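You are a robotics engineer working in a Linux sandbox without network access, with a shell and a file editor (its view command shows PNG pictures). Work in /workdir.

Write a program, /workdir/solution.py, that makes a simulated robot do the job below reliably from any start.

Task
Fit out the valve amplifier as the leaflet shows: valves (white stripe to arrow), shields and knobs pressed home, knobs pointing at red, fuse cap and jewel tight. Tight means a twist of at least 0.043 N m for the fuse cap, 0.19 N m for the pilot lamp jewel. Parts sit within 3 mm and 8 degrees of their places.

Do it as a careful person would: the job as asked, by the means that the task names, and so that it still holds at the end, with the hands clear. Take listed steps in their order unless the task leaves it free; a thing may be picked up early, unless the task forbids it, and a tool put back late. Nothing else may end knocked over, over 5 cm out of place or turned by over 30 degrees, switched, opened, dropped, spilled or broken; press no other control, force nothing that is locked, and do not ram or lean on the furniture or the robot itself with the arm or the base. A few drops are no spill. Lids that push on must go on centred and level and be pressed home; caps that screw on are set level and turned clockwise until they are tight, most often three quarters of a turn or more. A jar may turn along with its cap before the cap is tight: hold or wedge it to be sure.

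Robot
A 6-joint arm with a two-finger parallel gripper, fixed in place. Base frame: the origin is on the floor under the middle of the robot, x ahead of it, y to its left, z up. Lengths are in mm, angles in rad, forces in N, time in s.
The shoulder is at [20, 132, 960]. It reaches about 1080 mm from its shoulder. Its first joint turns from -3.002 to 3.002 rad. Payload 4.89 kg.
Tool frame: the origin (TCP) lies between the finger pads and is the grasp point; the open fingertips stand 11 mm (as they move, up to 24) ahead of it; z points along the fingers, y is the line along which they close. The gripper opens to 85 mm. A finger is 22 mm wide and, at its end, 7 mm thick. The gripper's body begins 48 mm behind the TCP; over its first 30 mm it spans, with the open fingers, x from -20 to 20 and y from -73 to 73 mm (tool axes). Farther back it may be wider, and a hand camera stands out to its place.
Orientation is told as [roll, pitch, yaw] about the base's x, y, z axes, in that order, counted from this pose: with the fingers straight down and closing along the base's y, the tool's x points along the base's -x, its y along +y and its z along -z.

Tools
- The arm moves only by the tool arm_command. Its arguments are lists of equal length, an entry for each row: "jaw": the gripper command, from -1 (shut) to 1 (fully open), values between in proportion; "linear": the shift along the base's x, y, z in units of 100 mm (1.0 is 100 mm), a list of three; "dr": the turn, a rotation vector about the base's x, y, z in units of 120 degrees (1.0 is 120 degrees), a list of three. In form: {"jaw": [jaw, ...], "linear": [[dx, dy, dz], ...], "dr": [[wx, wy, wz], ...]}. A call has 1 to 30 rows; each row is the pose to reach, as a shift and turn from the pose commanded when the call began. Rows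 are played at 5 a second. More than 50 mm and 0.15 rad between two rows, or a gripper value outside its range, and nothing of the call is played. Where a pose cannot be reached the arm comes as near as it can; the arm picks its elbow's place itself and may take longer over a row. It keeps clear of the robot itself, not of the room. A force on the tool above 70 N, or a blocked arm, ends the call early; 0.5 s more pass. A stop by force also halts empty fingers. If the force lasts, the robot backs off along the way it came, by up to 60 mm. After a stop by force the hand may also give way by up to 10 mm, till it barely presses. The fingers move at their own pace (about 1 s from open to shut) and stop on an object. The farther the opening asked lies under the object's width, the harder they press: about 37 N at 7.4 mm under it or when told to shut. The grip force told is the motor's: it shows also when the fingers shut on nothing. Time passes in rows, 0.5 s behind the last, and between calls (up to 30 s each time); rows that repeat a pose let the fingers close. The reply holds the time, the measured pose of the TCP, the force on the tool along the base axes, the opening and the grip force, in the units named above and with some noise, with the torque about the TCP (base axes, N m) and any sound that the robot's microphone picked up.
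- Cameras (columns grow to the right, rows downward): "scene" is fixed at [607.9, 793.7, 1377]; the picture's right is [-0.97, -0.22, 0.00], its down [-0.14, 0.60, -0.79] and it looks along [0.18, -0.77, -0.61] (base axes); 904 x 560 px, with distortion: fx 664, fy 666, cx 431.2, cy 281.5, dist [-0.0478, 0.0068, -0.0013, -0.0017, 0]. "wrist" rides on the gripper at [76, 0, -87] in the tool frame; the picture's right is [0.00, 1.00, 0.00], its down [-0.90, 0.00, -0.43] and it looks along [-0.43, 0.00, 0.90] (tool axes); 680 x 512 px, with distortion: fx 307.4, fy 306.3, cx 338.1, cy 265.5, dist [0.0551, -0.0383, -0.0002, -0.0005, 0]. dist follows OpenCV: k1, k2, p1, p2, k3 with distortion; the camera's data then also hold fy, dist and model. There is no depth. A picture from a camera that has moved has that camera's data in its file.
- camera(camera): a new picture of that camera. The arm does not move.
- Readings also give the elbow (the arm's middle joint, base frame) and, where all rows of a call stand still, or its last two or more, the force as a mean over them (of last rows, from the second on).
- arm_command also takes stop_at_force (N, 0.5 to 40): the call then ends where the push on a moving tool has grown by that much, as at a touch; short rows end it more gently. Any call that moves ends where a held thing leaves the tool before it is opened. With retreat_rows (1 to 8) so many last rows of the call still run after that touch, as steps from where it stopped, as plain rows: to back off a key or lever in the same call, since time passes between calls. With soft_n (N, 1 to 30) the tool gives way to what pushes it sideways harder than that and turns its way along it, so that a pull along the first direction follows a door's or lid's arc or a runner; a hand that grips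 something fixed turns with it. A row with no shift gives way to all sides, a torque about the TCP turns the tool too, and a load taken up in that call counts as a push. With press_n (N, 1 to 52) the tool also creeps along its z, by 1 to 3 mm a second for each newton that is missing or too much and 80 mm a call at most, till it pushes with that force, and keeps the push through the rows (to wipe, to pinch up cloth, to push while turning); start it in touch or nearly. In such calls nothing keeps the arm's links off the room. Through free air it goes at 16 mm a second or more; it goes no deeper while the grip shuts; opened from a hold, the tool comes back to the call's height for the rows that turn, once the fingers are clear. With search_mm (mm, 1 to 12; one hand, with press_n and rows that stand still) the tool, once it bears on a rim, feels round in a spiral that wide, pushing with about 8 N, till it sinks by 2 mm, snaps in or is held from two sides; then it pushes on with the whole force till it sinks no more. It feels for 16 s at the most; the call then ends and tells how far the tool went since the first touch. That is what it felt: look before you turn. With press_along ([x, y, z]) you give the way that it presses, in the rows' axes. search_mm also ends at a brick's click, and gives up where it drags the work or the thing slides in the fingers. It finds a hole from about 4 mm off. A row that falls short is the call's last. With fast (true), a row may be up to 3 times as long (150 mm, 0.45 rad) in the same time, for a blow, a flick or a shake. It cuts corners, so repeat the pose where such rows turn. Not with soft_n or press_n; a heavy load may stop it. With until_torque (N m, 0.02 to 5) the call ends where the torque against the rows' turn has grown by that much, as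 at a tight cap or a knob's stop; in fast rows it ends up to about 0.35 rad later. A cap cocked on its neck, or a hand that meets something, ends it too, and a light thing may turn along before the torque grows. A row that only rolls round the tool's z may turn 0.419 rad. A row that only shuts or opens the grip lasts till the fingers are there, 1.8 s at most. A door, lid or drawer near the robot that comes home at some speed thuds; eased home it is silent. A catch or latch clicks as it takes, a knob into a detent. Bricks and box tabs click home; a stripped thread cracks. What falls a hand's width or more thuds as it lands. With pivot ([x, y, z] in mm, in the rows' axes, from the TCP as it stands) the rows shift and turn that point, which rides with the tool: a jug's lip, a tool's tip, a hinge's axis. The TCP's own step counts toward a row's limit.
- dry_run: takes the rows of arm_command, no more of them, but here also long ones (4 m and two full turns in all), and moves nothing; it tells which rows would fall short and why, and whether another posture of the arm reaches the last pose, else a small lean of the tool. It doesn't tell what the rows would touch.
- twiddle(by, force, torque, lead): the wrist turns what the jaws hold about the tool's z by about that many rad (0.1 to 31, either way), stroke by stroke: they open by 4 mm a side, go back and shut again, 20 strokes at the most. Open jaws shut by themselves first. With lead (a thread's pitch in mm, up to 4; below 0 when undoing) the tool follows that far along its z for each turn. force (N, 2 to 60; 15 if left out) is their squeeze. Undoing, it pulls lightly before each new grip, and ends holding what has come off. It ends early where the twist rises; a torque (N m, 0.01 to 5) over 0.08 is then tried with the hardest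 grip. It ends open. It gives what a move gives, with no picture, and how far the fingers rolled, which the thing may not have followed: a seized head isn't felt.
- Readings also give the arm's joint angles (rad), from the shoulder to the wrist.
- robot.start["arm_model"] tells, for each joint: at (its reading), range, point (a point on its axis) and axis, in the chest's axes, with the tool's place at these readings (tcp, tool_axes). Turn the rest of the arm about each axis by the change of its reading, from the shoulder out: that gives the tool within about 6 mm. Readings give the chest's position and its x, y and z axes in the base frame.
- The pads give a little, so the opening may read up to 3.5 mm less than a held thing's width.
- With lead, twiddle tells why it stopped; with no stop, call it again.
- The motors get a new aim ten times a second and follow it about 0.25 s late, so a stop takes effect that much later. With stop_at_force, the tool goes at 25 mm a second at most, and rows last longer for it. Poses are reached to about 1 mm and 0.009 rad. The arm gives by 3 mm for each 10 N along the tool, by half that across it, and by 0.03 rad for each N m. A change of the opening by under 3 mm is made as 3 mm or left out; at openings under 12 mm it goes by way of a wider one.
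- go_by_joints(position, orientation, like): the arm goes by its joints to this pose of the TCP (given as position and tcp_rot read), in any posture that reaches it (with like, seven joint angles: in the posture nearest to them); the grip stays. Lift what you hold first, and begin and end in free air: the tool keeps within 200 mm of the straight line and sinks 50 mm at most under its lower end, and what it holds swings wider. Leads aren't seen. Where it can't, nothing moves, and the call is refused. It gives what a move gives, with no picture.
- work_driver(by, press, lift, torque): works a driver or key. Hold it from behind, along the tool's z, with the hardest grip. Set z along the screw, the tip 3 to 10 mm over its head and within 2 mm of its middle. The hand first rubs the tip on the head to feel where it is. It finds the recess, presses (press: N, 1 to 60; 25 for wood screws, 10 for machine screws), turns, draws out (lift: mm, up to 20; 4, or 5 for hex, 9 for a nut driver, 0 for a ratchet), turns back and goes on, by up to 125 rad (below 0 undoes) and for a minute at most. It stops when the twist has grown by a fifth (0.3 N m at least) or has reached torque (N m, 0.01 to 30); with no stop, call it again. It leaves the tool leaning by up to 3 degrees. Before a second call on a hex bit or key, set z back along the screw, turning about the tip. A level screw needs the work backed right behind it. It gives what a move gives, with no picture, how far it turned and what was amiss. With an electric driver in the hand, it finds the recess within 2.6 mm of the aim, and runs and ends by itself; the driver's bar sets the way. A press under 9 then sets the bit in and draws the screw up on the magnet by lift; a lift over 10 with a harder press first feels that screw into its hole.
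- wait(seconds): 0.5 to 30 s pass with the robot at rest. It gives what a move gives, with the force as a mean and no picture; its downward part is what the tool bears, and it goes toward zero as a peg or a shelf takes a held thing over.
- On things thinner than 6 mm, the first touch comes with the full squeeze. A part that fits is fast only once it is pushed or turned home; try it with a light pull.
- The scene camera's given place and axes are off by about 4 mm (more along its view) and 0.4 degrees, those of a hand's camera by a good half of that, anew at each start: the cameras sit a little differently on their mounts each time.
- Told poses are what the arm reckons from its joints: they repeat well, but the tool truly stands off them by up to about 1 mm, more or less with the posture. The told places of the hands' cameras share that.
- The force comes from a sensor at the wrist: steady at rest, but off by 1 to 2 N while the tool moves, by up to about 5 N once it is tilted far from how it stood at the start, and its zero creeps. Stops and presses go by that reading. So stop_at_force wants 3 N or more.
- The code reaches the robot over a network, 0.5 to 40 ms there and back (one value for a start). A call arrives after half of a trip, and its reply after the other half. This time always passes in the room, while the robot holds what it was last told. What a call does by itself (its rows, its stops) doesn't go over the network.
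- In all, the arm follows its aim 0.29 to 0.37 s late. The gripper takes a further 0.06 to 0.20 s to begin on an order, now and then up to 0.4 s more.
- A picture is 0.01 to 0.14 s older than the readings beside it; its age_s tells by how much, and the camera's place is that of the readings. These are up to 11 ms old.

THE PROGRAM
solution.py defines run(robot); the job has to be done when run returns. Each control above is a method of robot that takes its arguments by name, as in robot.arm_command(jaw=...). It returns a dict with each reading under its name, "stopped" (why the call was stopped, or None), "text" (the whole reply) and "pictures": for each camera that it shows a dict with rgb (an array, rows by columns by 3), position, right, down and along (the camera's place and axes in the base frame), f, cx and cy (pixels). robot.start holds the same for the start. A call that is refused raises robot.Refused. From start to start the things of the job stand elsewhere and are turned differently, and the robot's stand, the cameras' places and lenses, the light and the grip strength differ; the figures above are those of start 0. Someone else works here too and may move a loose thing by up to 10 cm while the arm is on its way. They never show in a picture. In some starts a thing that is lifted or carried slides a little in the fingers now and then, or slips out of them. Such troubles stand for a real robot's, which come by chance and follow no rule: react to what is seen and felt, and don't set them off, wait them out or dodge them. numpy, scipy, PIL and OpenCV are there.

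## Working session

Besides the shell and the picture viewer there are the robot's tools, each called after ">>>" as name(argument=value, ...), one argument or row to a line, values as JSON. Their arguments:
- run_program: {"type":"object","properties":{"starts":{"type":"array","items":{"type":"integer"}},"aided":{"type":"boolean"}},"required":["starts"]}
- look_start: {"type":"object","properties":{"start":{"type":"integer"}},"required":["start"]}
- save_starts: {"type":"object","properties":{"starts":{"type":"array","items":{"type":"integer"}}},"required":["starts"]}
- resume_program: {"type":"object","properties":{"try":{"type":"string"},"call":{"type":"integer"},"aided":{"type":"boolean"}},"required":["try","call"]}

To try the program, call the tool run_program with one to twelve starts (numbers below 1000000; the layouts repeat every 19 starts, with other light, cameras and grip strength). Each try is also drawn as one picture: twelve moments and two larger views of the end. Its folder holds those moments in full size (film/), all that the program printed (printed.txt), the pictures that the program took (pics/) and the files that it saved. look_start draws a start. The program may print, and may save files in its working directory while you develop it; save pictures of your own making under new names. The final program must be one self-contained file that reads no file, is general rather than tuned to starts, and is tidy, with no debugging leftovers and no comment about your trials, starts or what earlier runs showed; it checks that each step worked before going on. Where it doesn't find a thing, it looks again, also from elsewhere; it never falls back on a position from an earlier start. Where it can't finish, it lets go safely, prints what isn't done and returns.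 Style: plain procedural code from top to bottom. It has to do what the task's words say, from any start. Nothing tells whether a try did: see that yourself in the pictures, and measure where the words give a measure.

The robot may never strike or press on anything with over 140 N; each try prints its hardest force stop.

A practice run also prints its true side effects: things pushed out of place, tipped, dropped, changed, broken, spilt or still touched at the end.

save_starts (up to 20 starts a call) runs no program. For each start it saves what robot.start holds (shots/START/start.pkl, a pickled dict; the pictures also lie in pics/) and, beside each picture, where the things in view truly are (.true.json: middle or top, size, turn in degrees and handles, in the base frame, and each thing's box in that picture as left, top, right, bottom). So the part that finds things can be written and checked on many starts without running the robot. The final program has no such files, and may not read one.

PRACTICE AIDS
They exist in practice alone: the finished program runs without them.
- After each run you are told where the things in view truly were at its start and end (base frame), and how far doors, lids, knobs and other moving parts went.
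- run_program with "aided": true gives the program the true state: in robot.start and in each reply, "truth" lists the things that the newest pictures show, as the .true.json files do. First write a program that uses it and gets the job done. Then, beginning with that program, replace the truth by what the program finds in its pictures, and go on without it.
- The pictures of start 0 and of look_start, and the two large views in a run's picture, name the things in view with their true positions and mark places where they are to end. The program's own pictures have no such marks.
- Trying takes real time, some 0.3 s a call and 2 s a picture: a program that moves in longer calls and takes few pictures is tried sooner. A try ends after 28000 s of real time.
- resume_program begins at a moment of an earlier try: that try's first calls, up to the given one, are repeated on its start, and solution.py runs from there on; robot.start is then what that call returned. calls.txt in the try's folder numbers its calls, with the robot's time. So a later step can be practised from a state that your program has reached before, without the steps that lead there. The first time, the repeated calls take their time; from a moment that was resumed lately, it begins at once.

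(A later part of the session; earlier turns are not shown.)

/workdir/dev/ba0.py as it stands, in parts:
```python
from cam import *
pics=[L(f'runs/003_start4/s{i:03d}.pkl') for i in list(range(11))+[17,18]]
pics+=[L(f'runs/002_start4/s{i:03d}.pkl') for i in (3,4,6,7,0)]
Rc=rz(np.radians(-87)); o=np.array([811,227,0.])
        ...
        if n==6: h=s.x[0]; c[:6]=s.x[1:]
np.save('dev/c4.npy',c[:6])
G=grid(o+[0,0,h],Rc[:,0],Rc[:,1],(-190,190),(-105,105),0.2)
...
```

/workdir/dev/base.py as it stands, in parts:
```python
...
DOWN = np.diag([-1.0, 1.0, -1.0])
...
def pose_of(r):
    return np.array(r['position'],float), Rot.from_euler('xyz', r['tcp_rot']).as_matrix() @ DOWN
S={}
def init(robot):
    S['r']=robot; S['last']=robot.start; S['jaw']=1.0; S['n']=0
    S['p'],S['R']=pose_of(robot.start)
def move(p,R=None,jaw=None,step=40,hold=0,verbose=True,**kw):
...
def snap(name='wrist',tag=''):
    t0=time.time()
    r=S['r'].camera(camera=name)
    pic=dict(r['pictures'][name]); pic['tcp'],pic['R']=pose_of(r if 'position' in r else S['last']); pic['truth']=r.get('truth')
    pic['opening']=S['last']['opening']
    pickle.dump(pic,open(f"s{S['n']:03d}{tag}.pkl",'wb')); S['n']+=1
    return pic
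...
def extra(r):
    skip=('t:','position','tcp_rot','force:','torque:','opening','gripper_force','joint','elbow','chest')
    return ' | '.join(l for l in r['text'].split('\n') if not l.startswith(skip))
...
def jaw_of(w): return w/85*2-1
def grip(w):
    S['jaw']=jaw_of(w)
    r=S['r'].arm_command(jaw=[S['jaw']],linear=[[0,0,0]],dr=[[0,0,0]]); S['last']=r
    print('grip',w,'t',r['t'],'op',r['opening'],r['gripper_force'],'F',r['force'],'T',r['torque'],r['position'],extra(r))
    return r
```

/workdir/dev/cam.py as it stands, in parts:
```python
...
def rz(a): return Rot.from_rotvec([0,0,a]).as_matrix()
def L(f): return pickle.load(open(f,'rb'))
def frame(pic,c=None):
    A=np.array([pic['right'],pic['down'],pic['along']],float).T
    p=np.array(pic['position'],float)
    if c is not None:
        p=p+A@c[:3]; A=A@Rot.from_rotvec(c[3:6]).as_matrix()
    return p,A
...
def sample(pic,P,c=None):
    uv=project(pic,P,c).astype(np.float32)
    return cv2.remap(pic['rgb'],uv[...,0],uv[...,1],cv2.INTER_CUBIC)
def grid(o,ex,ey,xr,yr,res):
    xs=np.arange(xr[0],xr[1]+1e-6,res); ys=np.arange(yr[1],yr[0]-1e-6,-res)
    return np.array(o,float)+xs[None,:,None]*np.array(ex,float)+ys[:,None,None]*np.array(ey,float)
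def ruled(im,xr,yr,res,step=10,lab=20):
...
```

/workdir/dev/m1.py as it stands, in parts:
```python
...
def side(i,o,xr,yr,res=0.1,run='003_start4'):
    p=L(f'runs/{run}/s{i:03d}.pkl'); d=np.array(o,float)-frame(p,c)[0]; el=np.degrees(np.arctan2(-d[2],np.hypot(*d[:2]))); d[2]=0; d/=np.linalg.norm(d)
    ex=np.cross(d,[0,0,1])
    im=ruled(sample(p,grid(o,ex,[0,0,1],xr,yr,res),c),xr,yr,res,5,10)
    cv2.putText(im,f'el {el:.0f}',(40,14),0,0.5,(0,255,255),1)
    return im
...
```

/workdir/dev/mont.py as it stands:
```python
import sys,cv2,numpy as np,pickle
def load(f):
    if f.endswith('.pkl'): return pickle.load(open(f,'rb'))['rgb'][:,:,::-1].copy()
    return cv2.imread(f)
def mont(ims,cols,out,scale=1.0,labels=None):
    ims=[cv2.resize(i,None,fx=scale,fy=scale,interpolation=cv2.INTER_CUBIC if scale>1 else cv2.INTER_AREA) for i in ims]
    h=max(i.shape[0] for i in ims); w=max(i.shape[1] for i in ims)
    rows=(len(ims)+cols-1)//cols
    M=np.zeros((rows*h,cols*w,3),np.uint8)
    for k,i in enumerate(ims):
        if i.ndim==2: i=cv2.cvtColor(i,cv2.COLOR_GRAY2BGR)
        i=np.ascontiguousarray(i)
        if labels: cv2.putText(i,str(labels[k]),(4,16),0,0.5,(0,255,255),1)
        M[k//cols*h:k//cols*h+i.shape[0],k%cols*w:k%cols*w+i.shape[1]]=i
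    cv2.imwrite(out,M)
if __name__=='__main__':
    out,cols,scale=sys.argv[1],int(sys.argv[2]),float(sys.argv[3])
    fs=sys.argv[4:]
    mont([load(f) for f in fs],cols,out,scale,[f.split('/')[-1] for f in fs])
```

View /workdir/v/a.png

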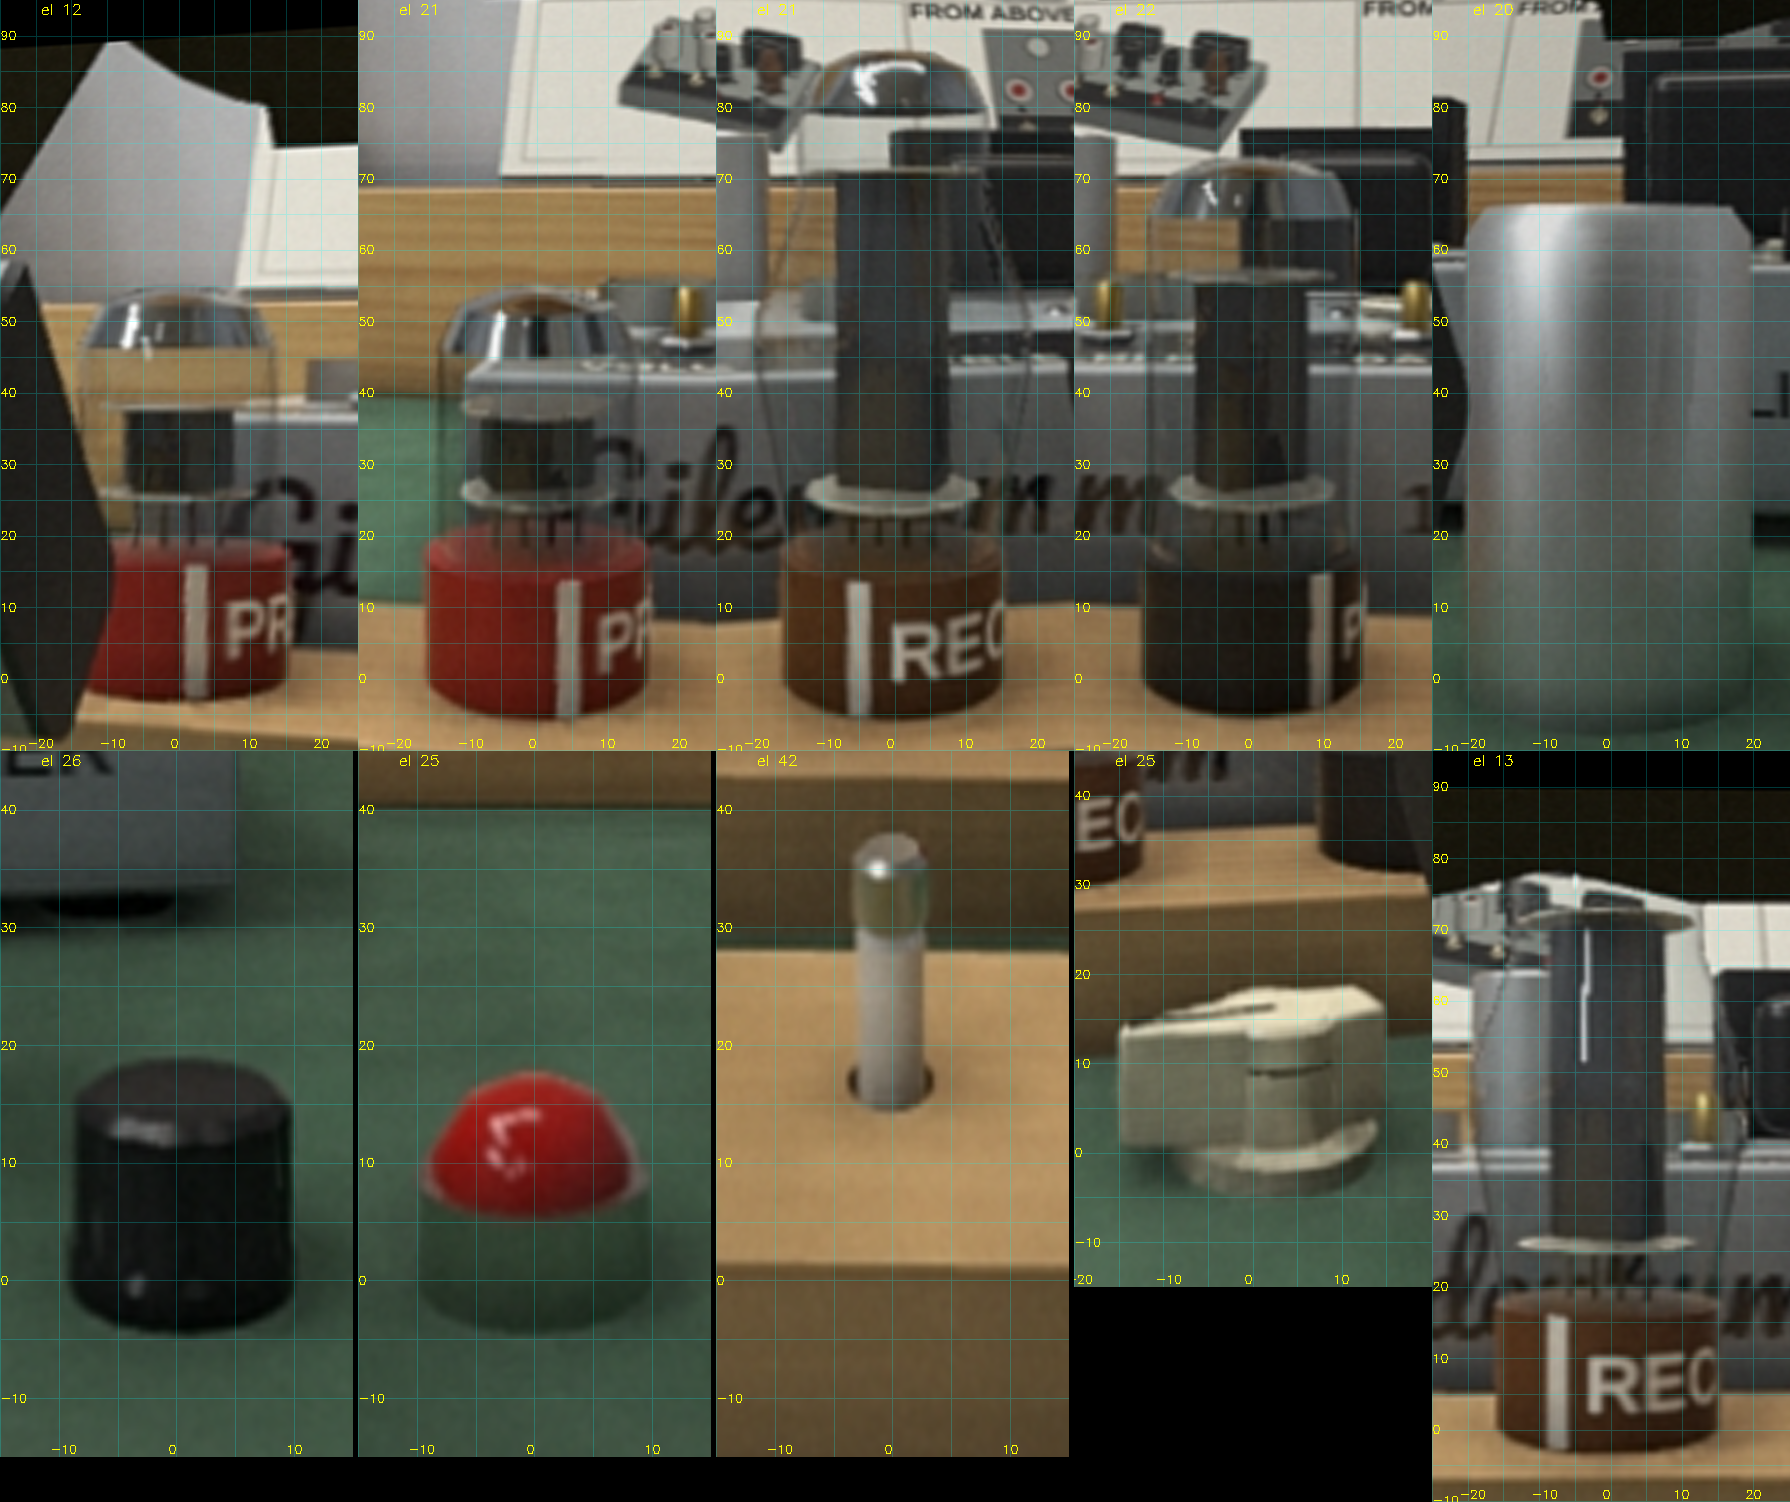

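```bash
cd /workdir; export OMP_NUM_THREADS=1; cat > dev/m2.py <<'EOF'
from cam import *
c=np.load('dev/c4.npy')
Rc=rz(np.radians(-87.05)); o=np.array([811.2,227,796.])
def side(i,l,xr,yr,res=0.1,run='003_start4'):
    q=o+Rc@np.array(l,float)
    p=L(f'runs/{run}/s{i:03d}.pkl'); d=q-frame(p,c)[0]; el=np.degrees(np.arctan2(-d[2],np.hypot(*d[:2]))); d[2]=0; d/=np.linalg.norm(d)
    ex=np.cross(d,[0,0,1])
    im=ruled(sample(p,grid(q,ex,[0,0,1],xr,yr,res),c),xr,yr,res,5,10)
    im=(255*(im/255.)**0.7).astype(np.uint8)
    cv2.putText(im,f'el {el:.0f}',(40,14),0,0.5,(0,255,255),1)
    return im
a=(-25,25);b=(-20,35)
mont([side(3,(135,0,0),a,b,.11),side(4,(60,0,0),a,b,.11),side(6,(-75,0,0),a,b,.11),side(18,(-75,0,0),a,b,.11),
side(6,(-75,-60,0),a,b,.11),side(4,(65,-60,0),a,b,.11),side(18,(135,-60,0),a,b,.11),side(18,(65,-60,0),a,b,.11),
side(22,(-75,-60,0),a,b,.11),side(21,(135,-60,0),a,b,.11),side(21,(65,-60,0),a,b,.11),side(22,(-110,70,0),a,(0,55),.11)],4,'v/a.png')
def top(i,h,xr,yr,res,run='002_start4'):
    p=L(f'runs/{run}/s{i:03d}.pkl')
    im=ruled(sample(p,grid(o+[0,0,h],Rc[:,0],Rc[:,1],xr,yr,res),c),xr,yr,res,10,20)
    return (255*(im/255.)**0.6).astype(np.uint8)
mont([top(7,66,(55,175),(30,110),.2),top(1,66,(55,175),(30,110),.2),top(0,66,(55,175),(30,110),.2),top(6,52,(-80,40),(30,110),.2),top(1,52,(-80,40),(30,110),.2),top(3,52,(-80,40),(30,110),.2),top(6,50,(-170,-50),(30,110),.2),top(1,50,(-170,-50),(30,110),.2),top(4,50,(-170,-50),(30,110),.2)],3,'v/b.png')
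EOF
python3 dev/m2.py; python3 dev/mont.py v/c.png 2 1 runs/003_start4/s0{28,29,30,31}.pkl
```

```text
(no output)
```

View /workdir/v/a.png

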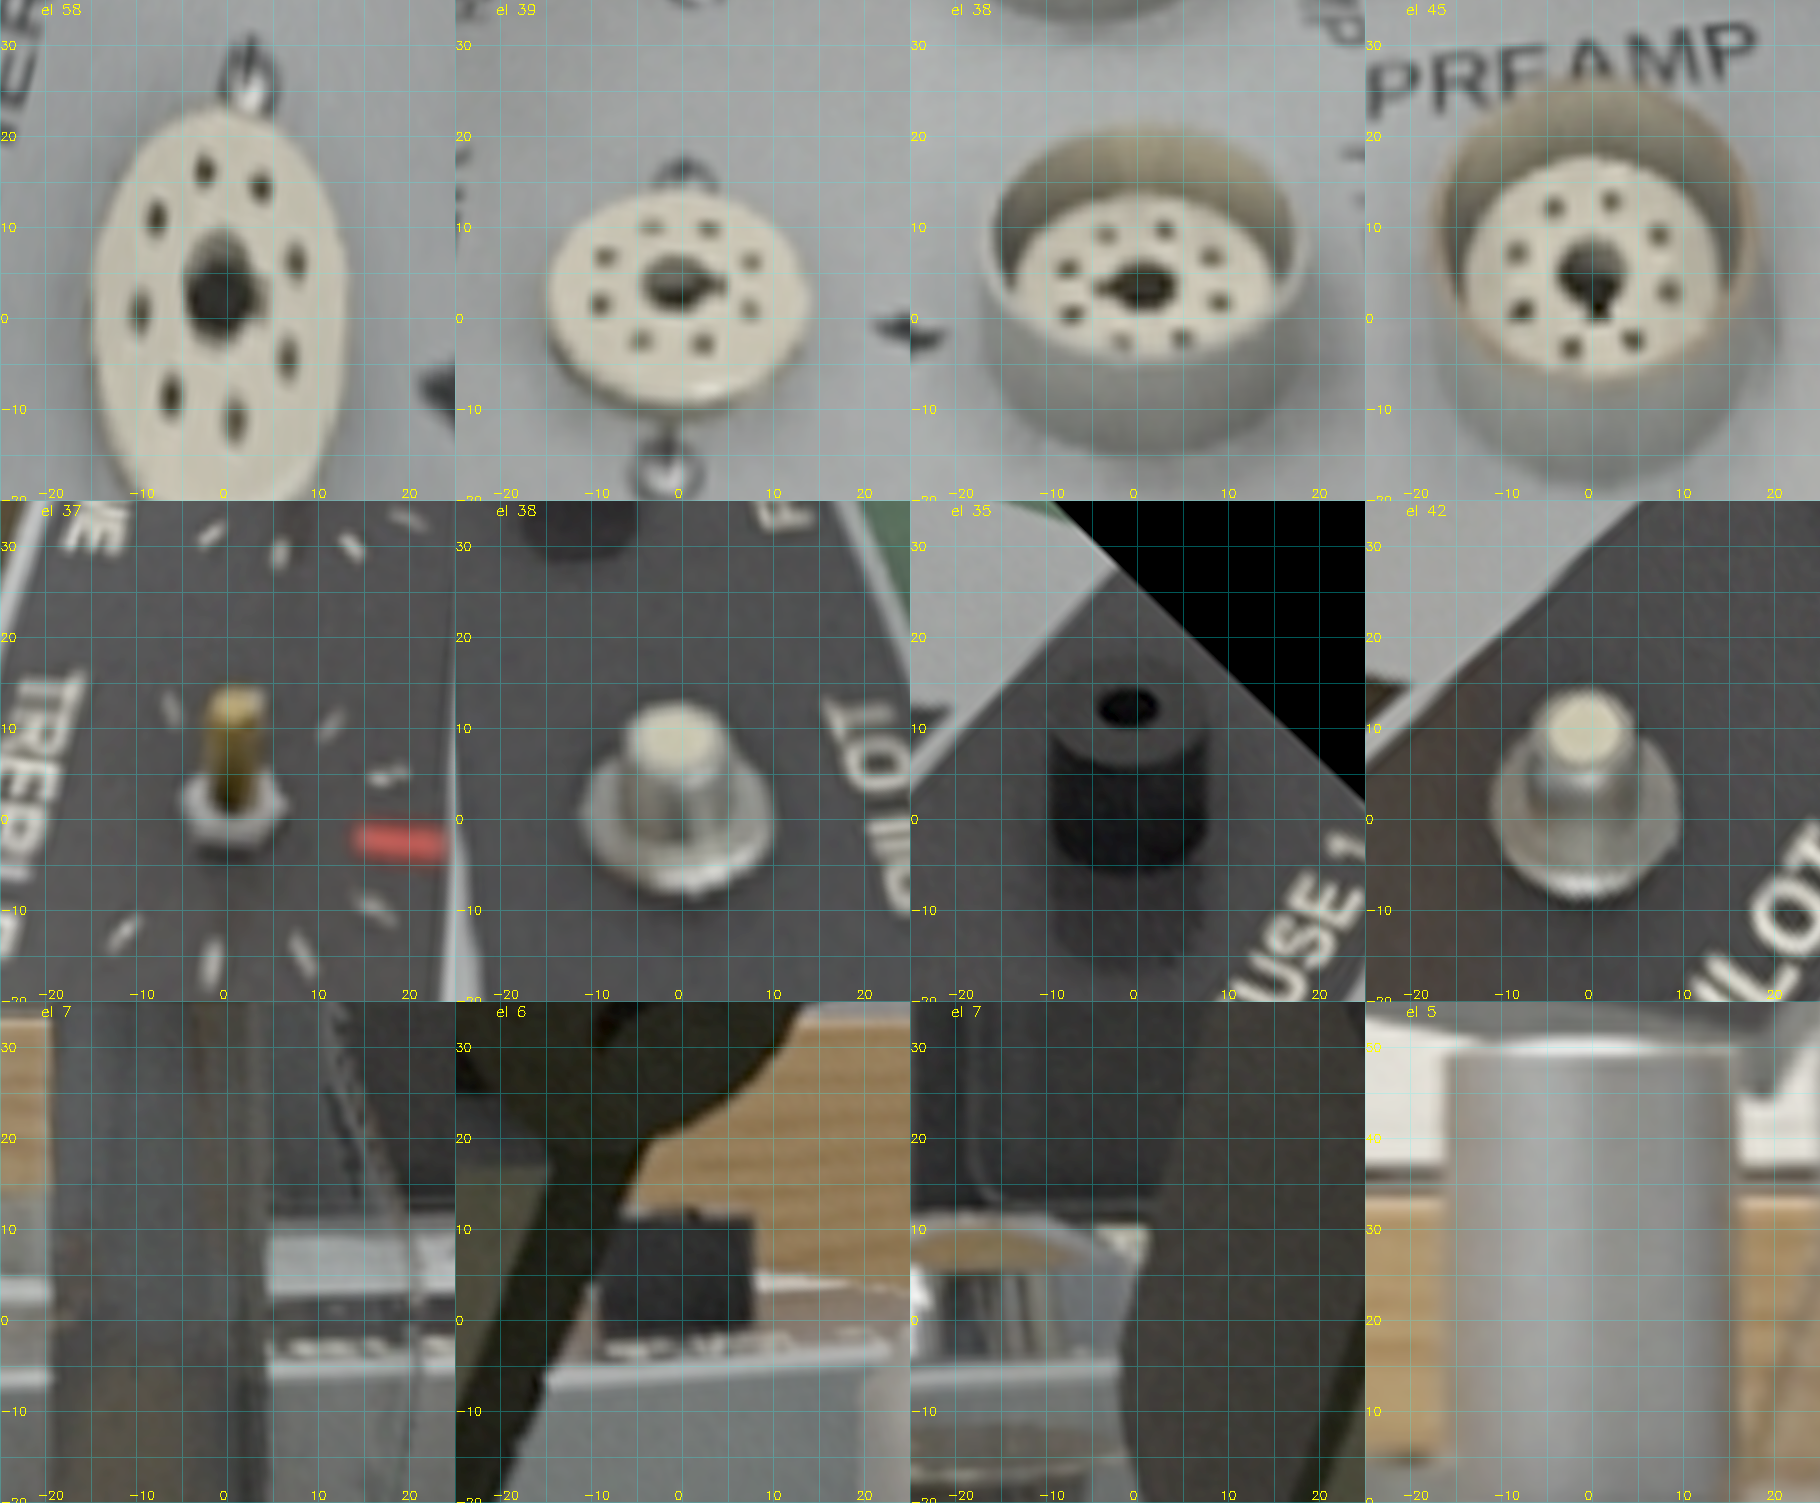

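View /workdir/v/b.png

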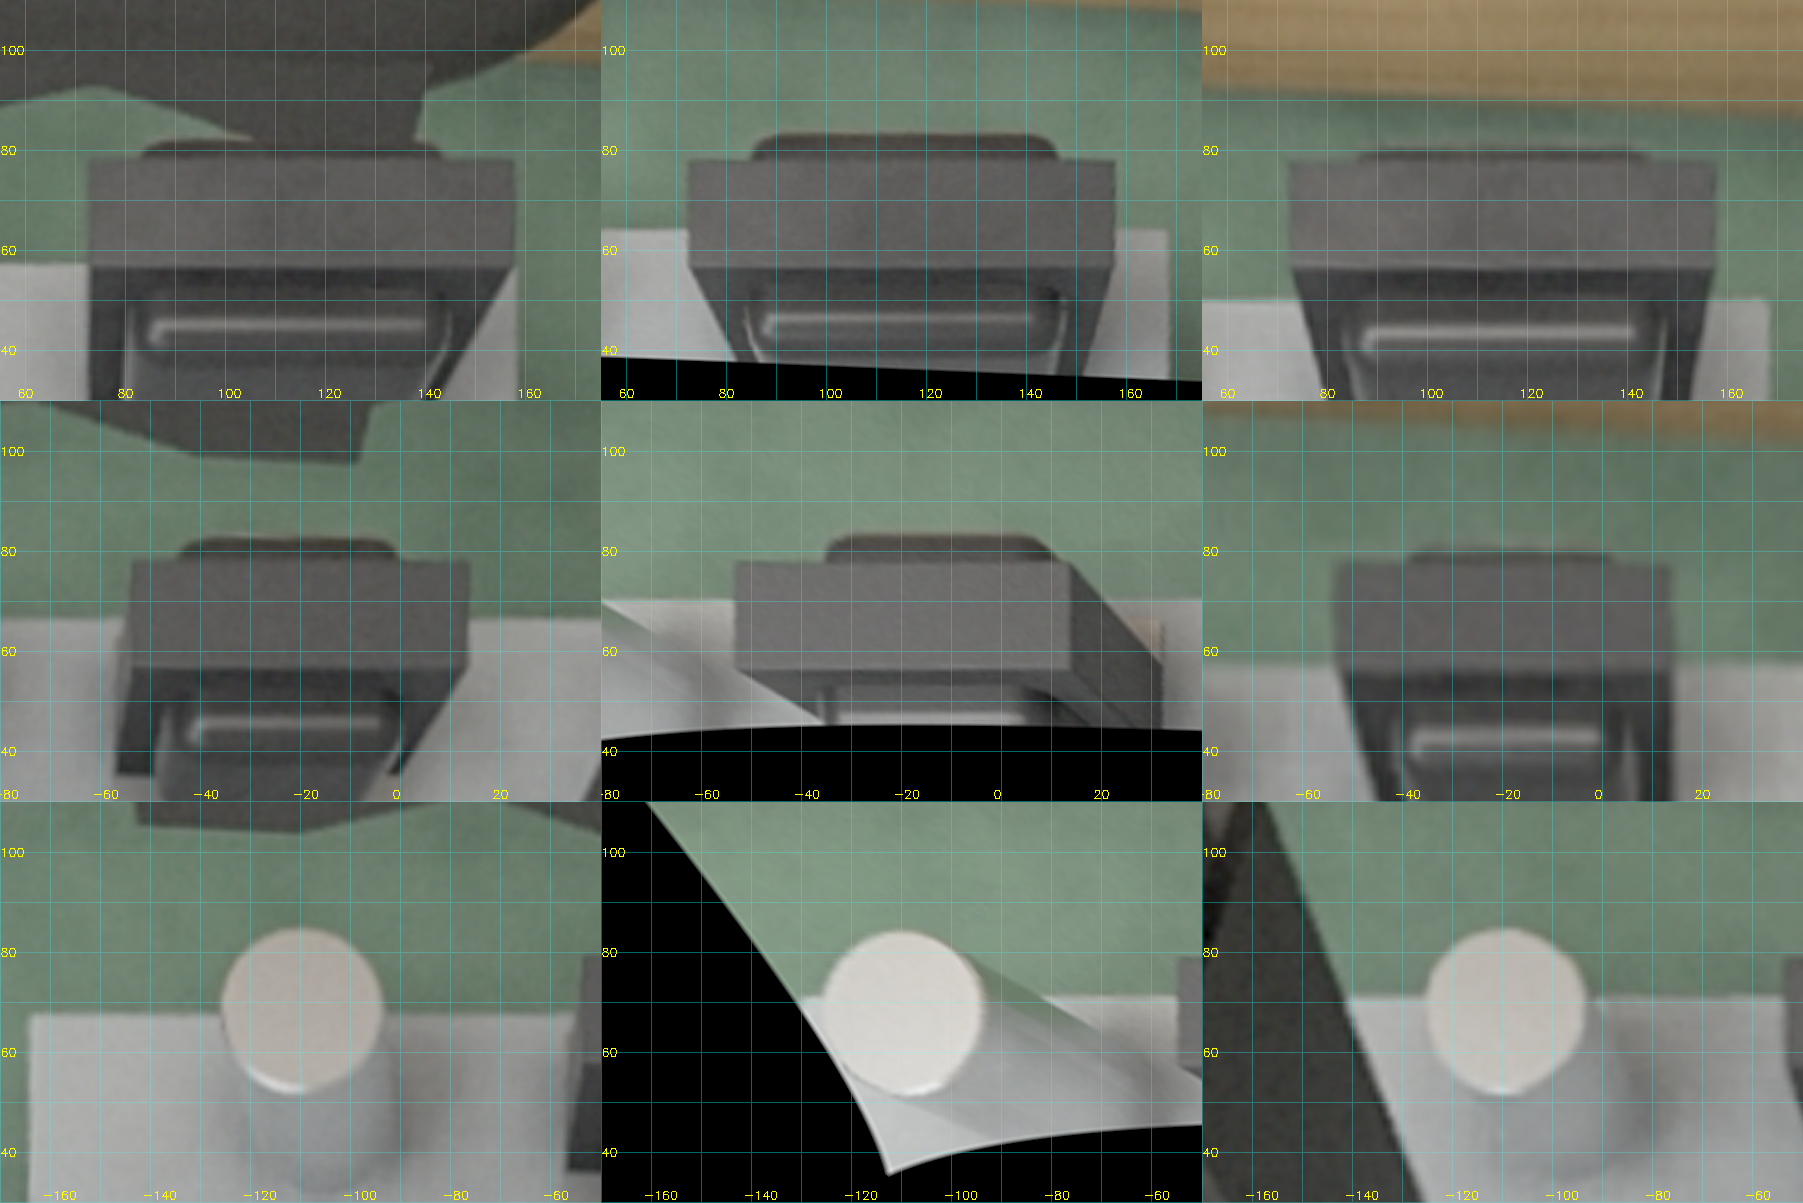

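View /workdir/v/c.png

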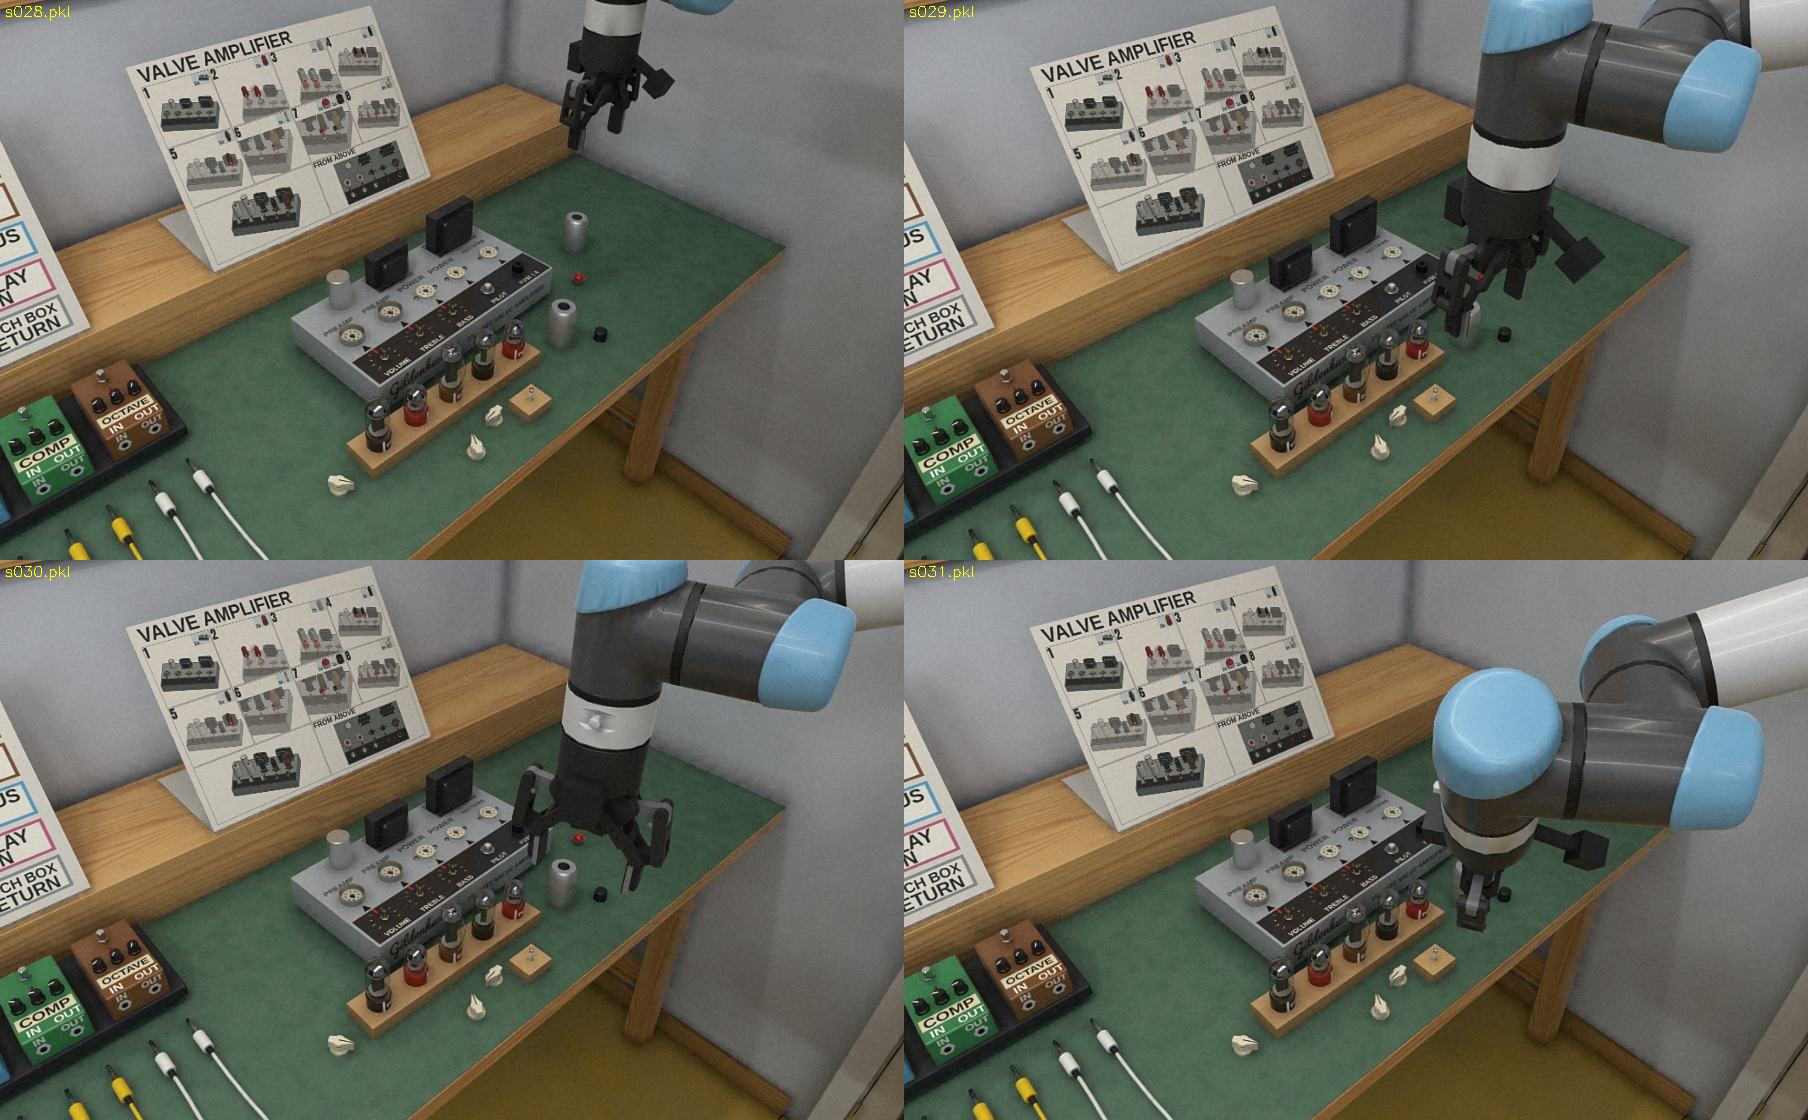

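```bash
cd /workdir; cat >> dev/base.py <<'EOF'
def rel(d,**kw): return move(S['p']+np.array(d,float),**kw)
def fine(p,R=None):
    r=move(p,R,hold=1)
    pm,Rm=pose_of(r)
    return r
def still(n,**kw):
    r=S['r'].arm_command(jaw=[S['jaw']]*n,linear=[[0,0,0]]*n,dr=[[0,0,0]]*n,**kw); S['last']=r
    print('still',kw,'t',r['t'],r['position'],r['tcp_rot'],'F',r['force'],'T',r['torque'],'op',r['opening'],r['gripper_force'],extra(r))
    if kw: S['p'],S['R']=pose_of(r)
    return r
def show(name,near=None):
    tr=S['r'].camera(camera='wrist')['truth']
    for t in tr:
        if name in t['name'] and np.hypot(*(np.array(t['centre'][:2])-(S['p'][:2] if near is None else near)))<(30 if 'chas' not in name else 999): print('   TRUE',t['name'],t['centre'],t['yaw'],t['tilt'],t['foot_top_z'],{k:v for k,v in t.items() if k not in ('name','centre','yaw','tilt','foot_top_z','box','size')})
EOF
cat dev/base.py > solution.py; cat >> solution.py <<'EOF'
CY=np.radians(-87.05); Rc=rz(CY); O=np.array([810.8,227,796.])
def Y(d): return rz(np.radians(d))@DOWN
def pick(xy,z,yaw,w,up=960,sq=0):
    S['jaw']=jaw_of(w+16)
    move([*xy,up],Y(yaw)); move([*xy,z+45],hold=1); snap(); move([*xy,z],hold=1); snap(); grip(sq); 
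    move([*xy,up],hold=1); snap()
def run(robot):
    init(robot)
    move([600,250,1000],DOWN)
    for name,xy,yaw,z,w,sx in (('preamp',(662,380),-65,804,28,-145),('preamp',(662,200),-125,804,28,-75),('shield',(647,114),-90,790,40,-145),('shield',(783,-86),-90,790,40,-75),('power',(662,440),-105,808,30,-5),('power',(662,260),-50,808,30,60),('rect',(662,320),-115,815,39,135)):
        print('=====',name)
        pick(xy,z,yaw+90,w); show(name)
        q=O+Rc@[sx,0,0]; home=z-760+799 if name!='shield' else z-740+796
        move([q[0],q[1],960],Y(3))
        move([q[0],q[1],home+(22 if name!='shield' else 65)],hold=1); snap(); show(name)
        move([q[0],q[1],home-2],stop_at_force=4,step=5); print('above home',S['p'][2]-home); show(name)
        for f in (6,12,18,26):
            still(5,press_n=f); print('above home',round(S['p'][2]-home,1))
        show(name); snap()
        grip(w+14); show(name)
        rel([0,0,100],hold=1); S['p'],S['R']=pose_of(S['last']); snap(); show(name)
    move([650,250,1000],DOWN); snap('scene')
EOF
```

```text
(no output)
```

>>> run_program(
  starts=[4],
  aided=true,
)

```text
start 4: the program ran to its end; ended at 171 s after 185 calls; force stops 0; side effects: none; picture: runs/004_start4/film.png
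truly, at the start (base frame, mm): amplifier chassis middle [811.0, 227.0, 801.0], turned -87.0 degrees; mains fuse middle [588.0, 245.0, 760.0], turned -90.0 degrees; preamp valve middle [662.0, 380.0, 781.0], turned -65.0 degrees; preamp valve middle [662.0, 200.0, 781.0], turned -125.0 degrees; valve shield middle [647.0, 114.0, 773.0], turned -95.0 degrees; valve shield middle [783.0, -86.0, 773.0], turned -99.0 degrees; power valve middle [662.0, 440.0, 790.0], turned -105.0 degrees; power valve middle [662.0, 260.0, 790.0], turned -50.0 degrees; rectifier valve middle [662.0, 320.0, 797.0], turned -115.0 degrees; fuse cap middle [609.0, 65.0, 748.0], turned -89.0 degrees; pilot lamp jewel middle [716.0, -18.0, 748.0], turned 80.0 degrees; pointer knob middle [651.0, 506.0, 748.0], turned 126.0 degrees; pointer knob middle [585.0, 349.0, 748.0], turned -116.0 degrees; pointer knob middle [605.0, 298.0, 748.0], turned 10.0 degrees; fuse block middle [588.0, 245.0, 748.0], turned -90.0 degrees
truly, at the end (base frame, mm): amplifier chassis middle [811.0, 227.0, 801.0], turned -87.0 degrees; mains fuse middle [588.0, 245.0, 760.0], turned -90.0 degrees; preamp valve middle [804.0, 372.0, 821.0], turned -87.0 degrees; preamp valve middle [807.0, 302.0, 821.0], turned -87.0 degrees; valve shield middle [803.0, 372.0, 829.0], turned -89.0 degrees; valve shield middle [807.0, 302.0, 829.0], turned -93.0 degrees; power valve middle [811.0, 232.0, 830.0], turned -87.0 degrees; power valve middle [814.0, 167.0, 830.0], turned -87.0 degrees; rectifier valve middle [818.0, 92.0, 837.0], turned -86.0 degrees; fuse cap middle [609.0, 65.0, 748.0], turned -89.0 degrees; pilot lamp jewel middle [716.0, -18.0, 748.0], turned 80.0 degrees; pointer knob middle [651.0, 506.0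, 748.0], turned 126.0 degrees; pointer knob middle [585.0, 349.0, 748.0], turned -116.0 degrees; pointer knob middle [605.0, 298.0, 748.0], turned 10.0 degrees; fuse block middle [588.0, 245.0, 748.0], turned -90.0 degrees; valve block middle [662.0, 320.0, 750.0], turned -90.0 degrees
orce: [-0.28, 0.28, -0.01]
move t 154.1 p [661.7 320.  959.9] err [-0.3  0.  -0.1] [ 0.     0.    -0.002] F [-0.1, 0.9, -1.0] T [-0.12, -0.01, -0.03] op 38.2 32.5 None real 1.7
   TRUE rectifier valve [661.0, 320.0, 942.0] -114.0 0 [892.0, 993.0] {}
move t 156.3 p [818.1  91.8 959.4] err [ 0.4 -0.4 -0.6] [-0.002 -0.004 -0.   ] F [0.0, -0.3, -1.0] T [0.02, 0.0, 0.0] op 38.2 33.0 None real 1.9
move t 157.7 p [817.8  92.1 875.7] err [ 0.1 -0.1 -0.3] [-0.002 -0.003 -0.001] F [0.4, 0.7, -0.9] T [-0.1, 0.07, -0.01] op 38.2 33.1 None real 1.7
   TRUE rectifier valve [817.0, 92.0, 858.0] -86.0 0 [807.0, 909.0] {}
move t 159.3 p [818.1  92.4 864.3] err [ 0.4  0.2 12.3] [-0.002 -0.003 -0.001] F [0.5, 0.9, -1.9] T [0.0, 0.02, 0.0] op 38.2 32.7 stopped in row 5: the force on the tool changed by as much as was asked; the commanded pose now lies on the row's line, as far along as the tool got real 2.1
   TEXT stopped in row 5: the force on the tool changed by as much as was asked; the commanded pose now lies on the row's line, as far along as the tool got
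above home 10.299999999999955
   TRUE rectifier valve [818.0, 92.0, 847.0] -86.0 0 [796.0, 898.0] {}
still {'press_n': 6} t 161.0 [818.2, 92.4, 862.2] [-0.002, -0.005, 0.051] F [-0.4, 0.6, 4.5] T [0.04, 0.07, 0.0] op 38.2 32.8 mean force: [-0.07, 0.89, 3.22]
above home 8.2
still {'press_n': 12} t 162.6 [818.3, 92.2, 859.8] [0.0, -0.007, 0.05] F [-0.7, 1.7, 12.3] T [0.07, 0.08, 0.0] op 38.2 33.0 mean force: [-0.87, 1.06, 9.32]
above home 5.8
still {'press_n': 18} t 164.2 [818.4, 92.2, 858.7] [0.0, -0.007, 0.05] F [-1.7, 2.0, 16.4] T [0.07, 0.1, 0.0] op 38.2 32.6 mean force: [-2.08, 1.58, 15.79]
above home 4.7
still {'press_n': 26} t 165.9 [818.4, 92.0, 854.6] [-0.002, -0.012, 0.051] F [-2.7, 0.9, 25.6] T [0.04, 0.05, 0.0] op 38.2 32.7 mean force: [-2.39, 1.38, 20.9] | heard: snap
above home 0.6
   TRUE rectifier valve [818.0, 92.0, 837.0] -86.0 0 [786.0, 888.0] {}
grip 53 t 168.0 op 53.6 0.0 F [-0.6, 0.3, -0.2] T [-0.03, -0.08, 0.0] [818.4, 92.1, 854.7] mean force: [-0.65, 0.13, -0.26]
   TRUE rectifier valve [818.0, 92.0, 837.0] -86.0 0 [786.0, 888.0] {}
move t 169.5 p [817.9  91.9 940.9] err [ -0.5  -0.1 -13.7] [-0.001  0.01   0.   ] F [-0.1, 0.3, -0.8] T [-0.04, -0.03, -0.01] op 53.6 0.0 None real 0.9
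   TRUE rectifier valve [818.0, 92.0, 837.0] -86.0 0 [786.0, 888.0] {}
move t 171.4 p [649.5 250.9 999.4] err [-0.5  0.9 -0.6] [-0.003 -0.     0.002] F [-0.8, 0.3, 0.3] T [-0.03, -0.11, -0.02] op 53.6 0.1 None real 1.2
```

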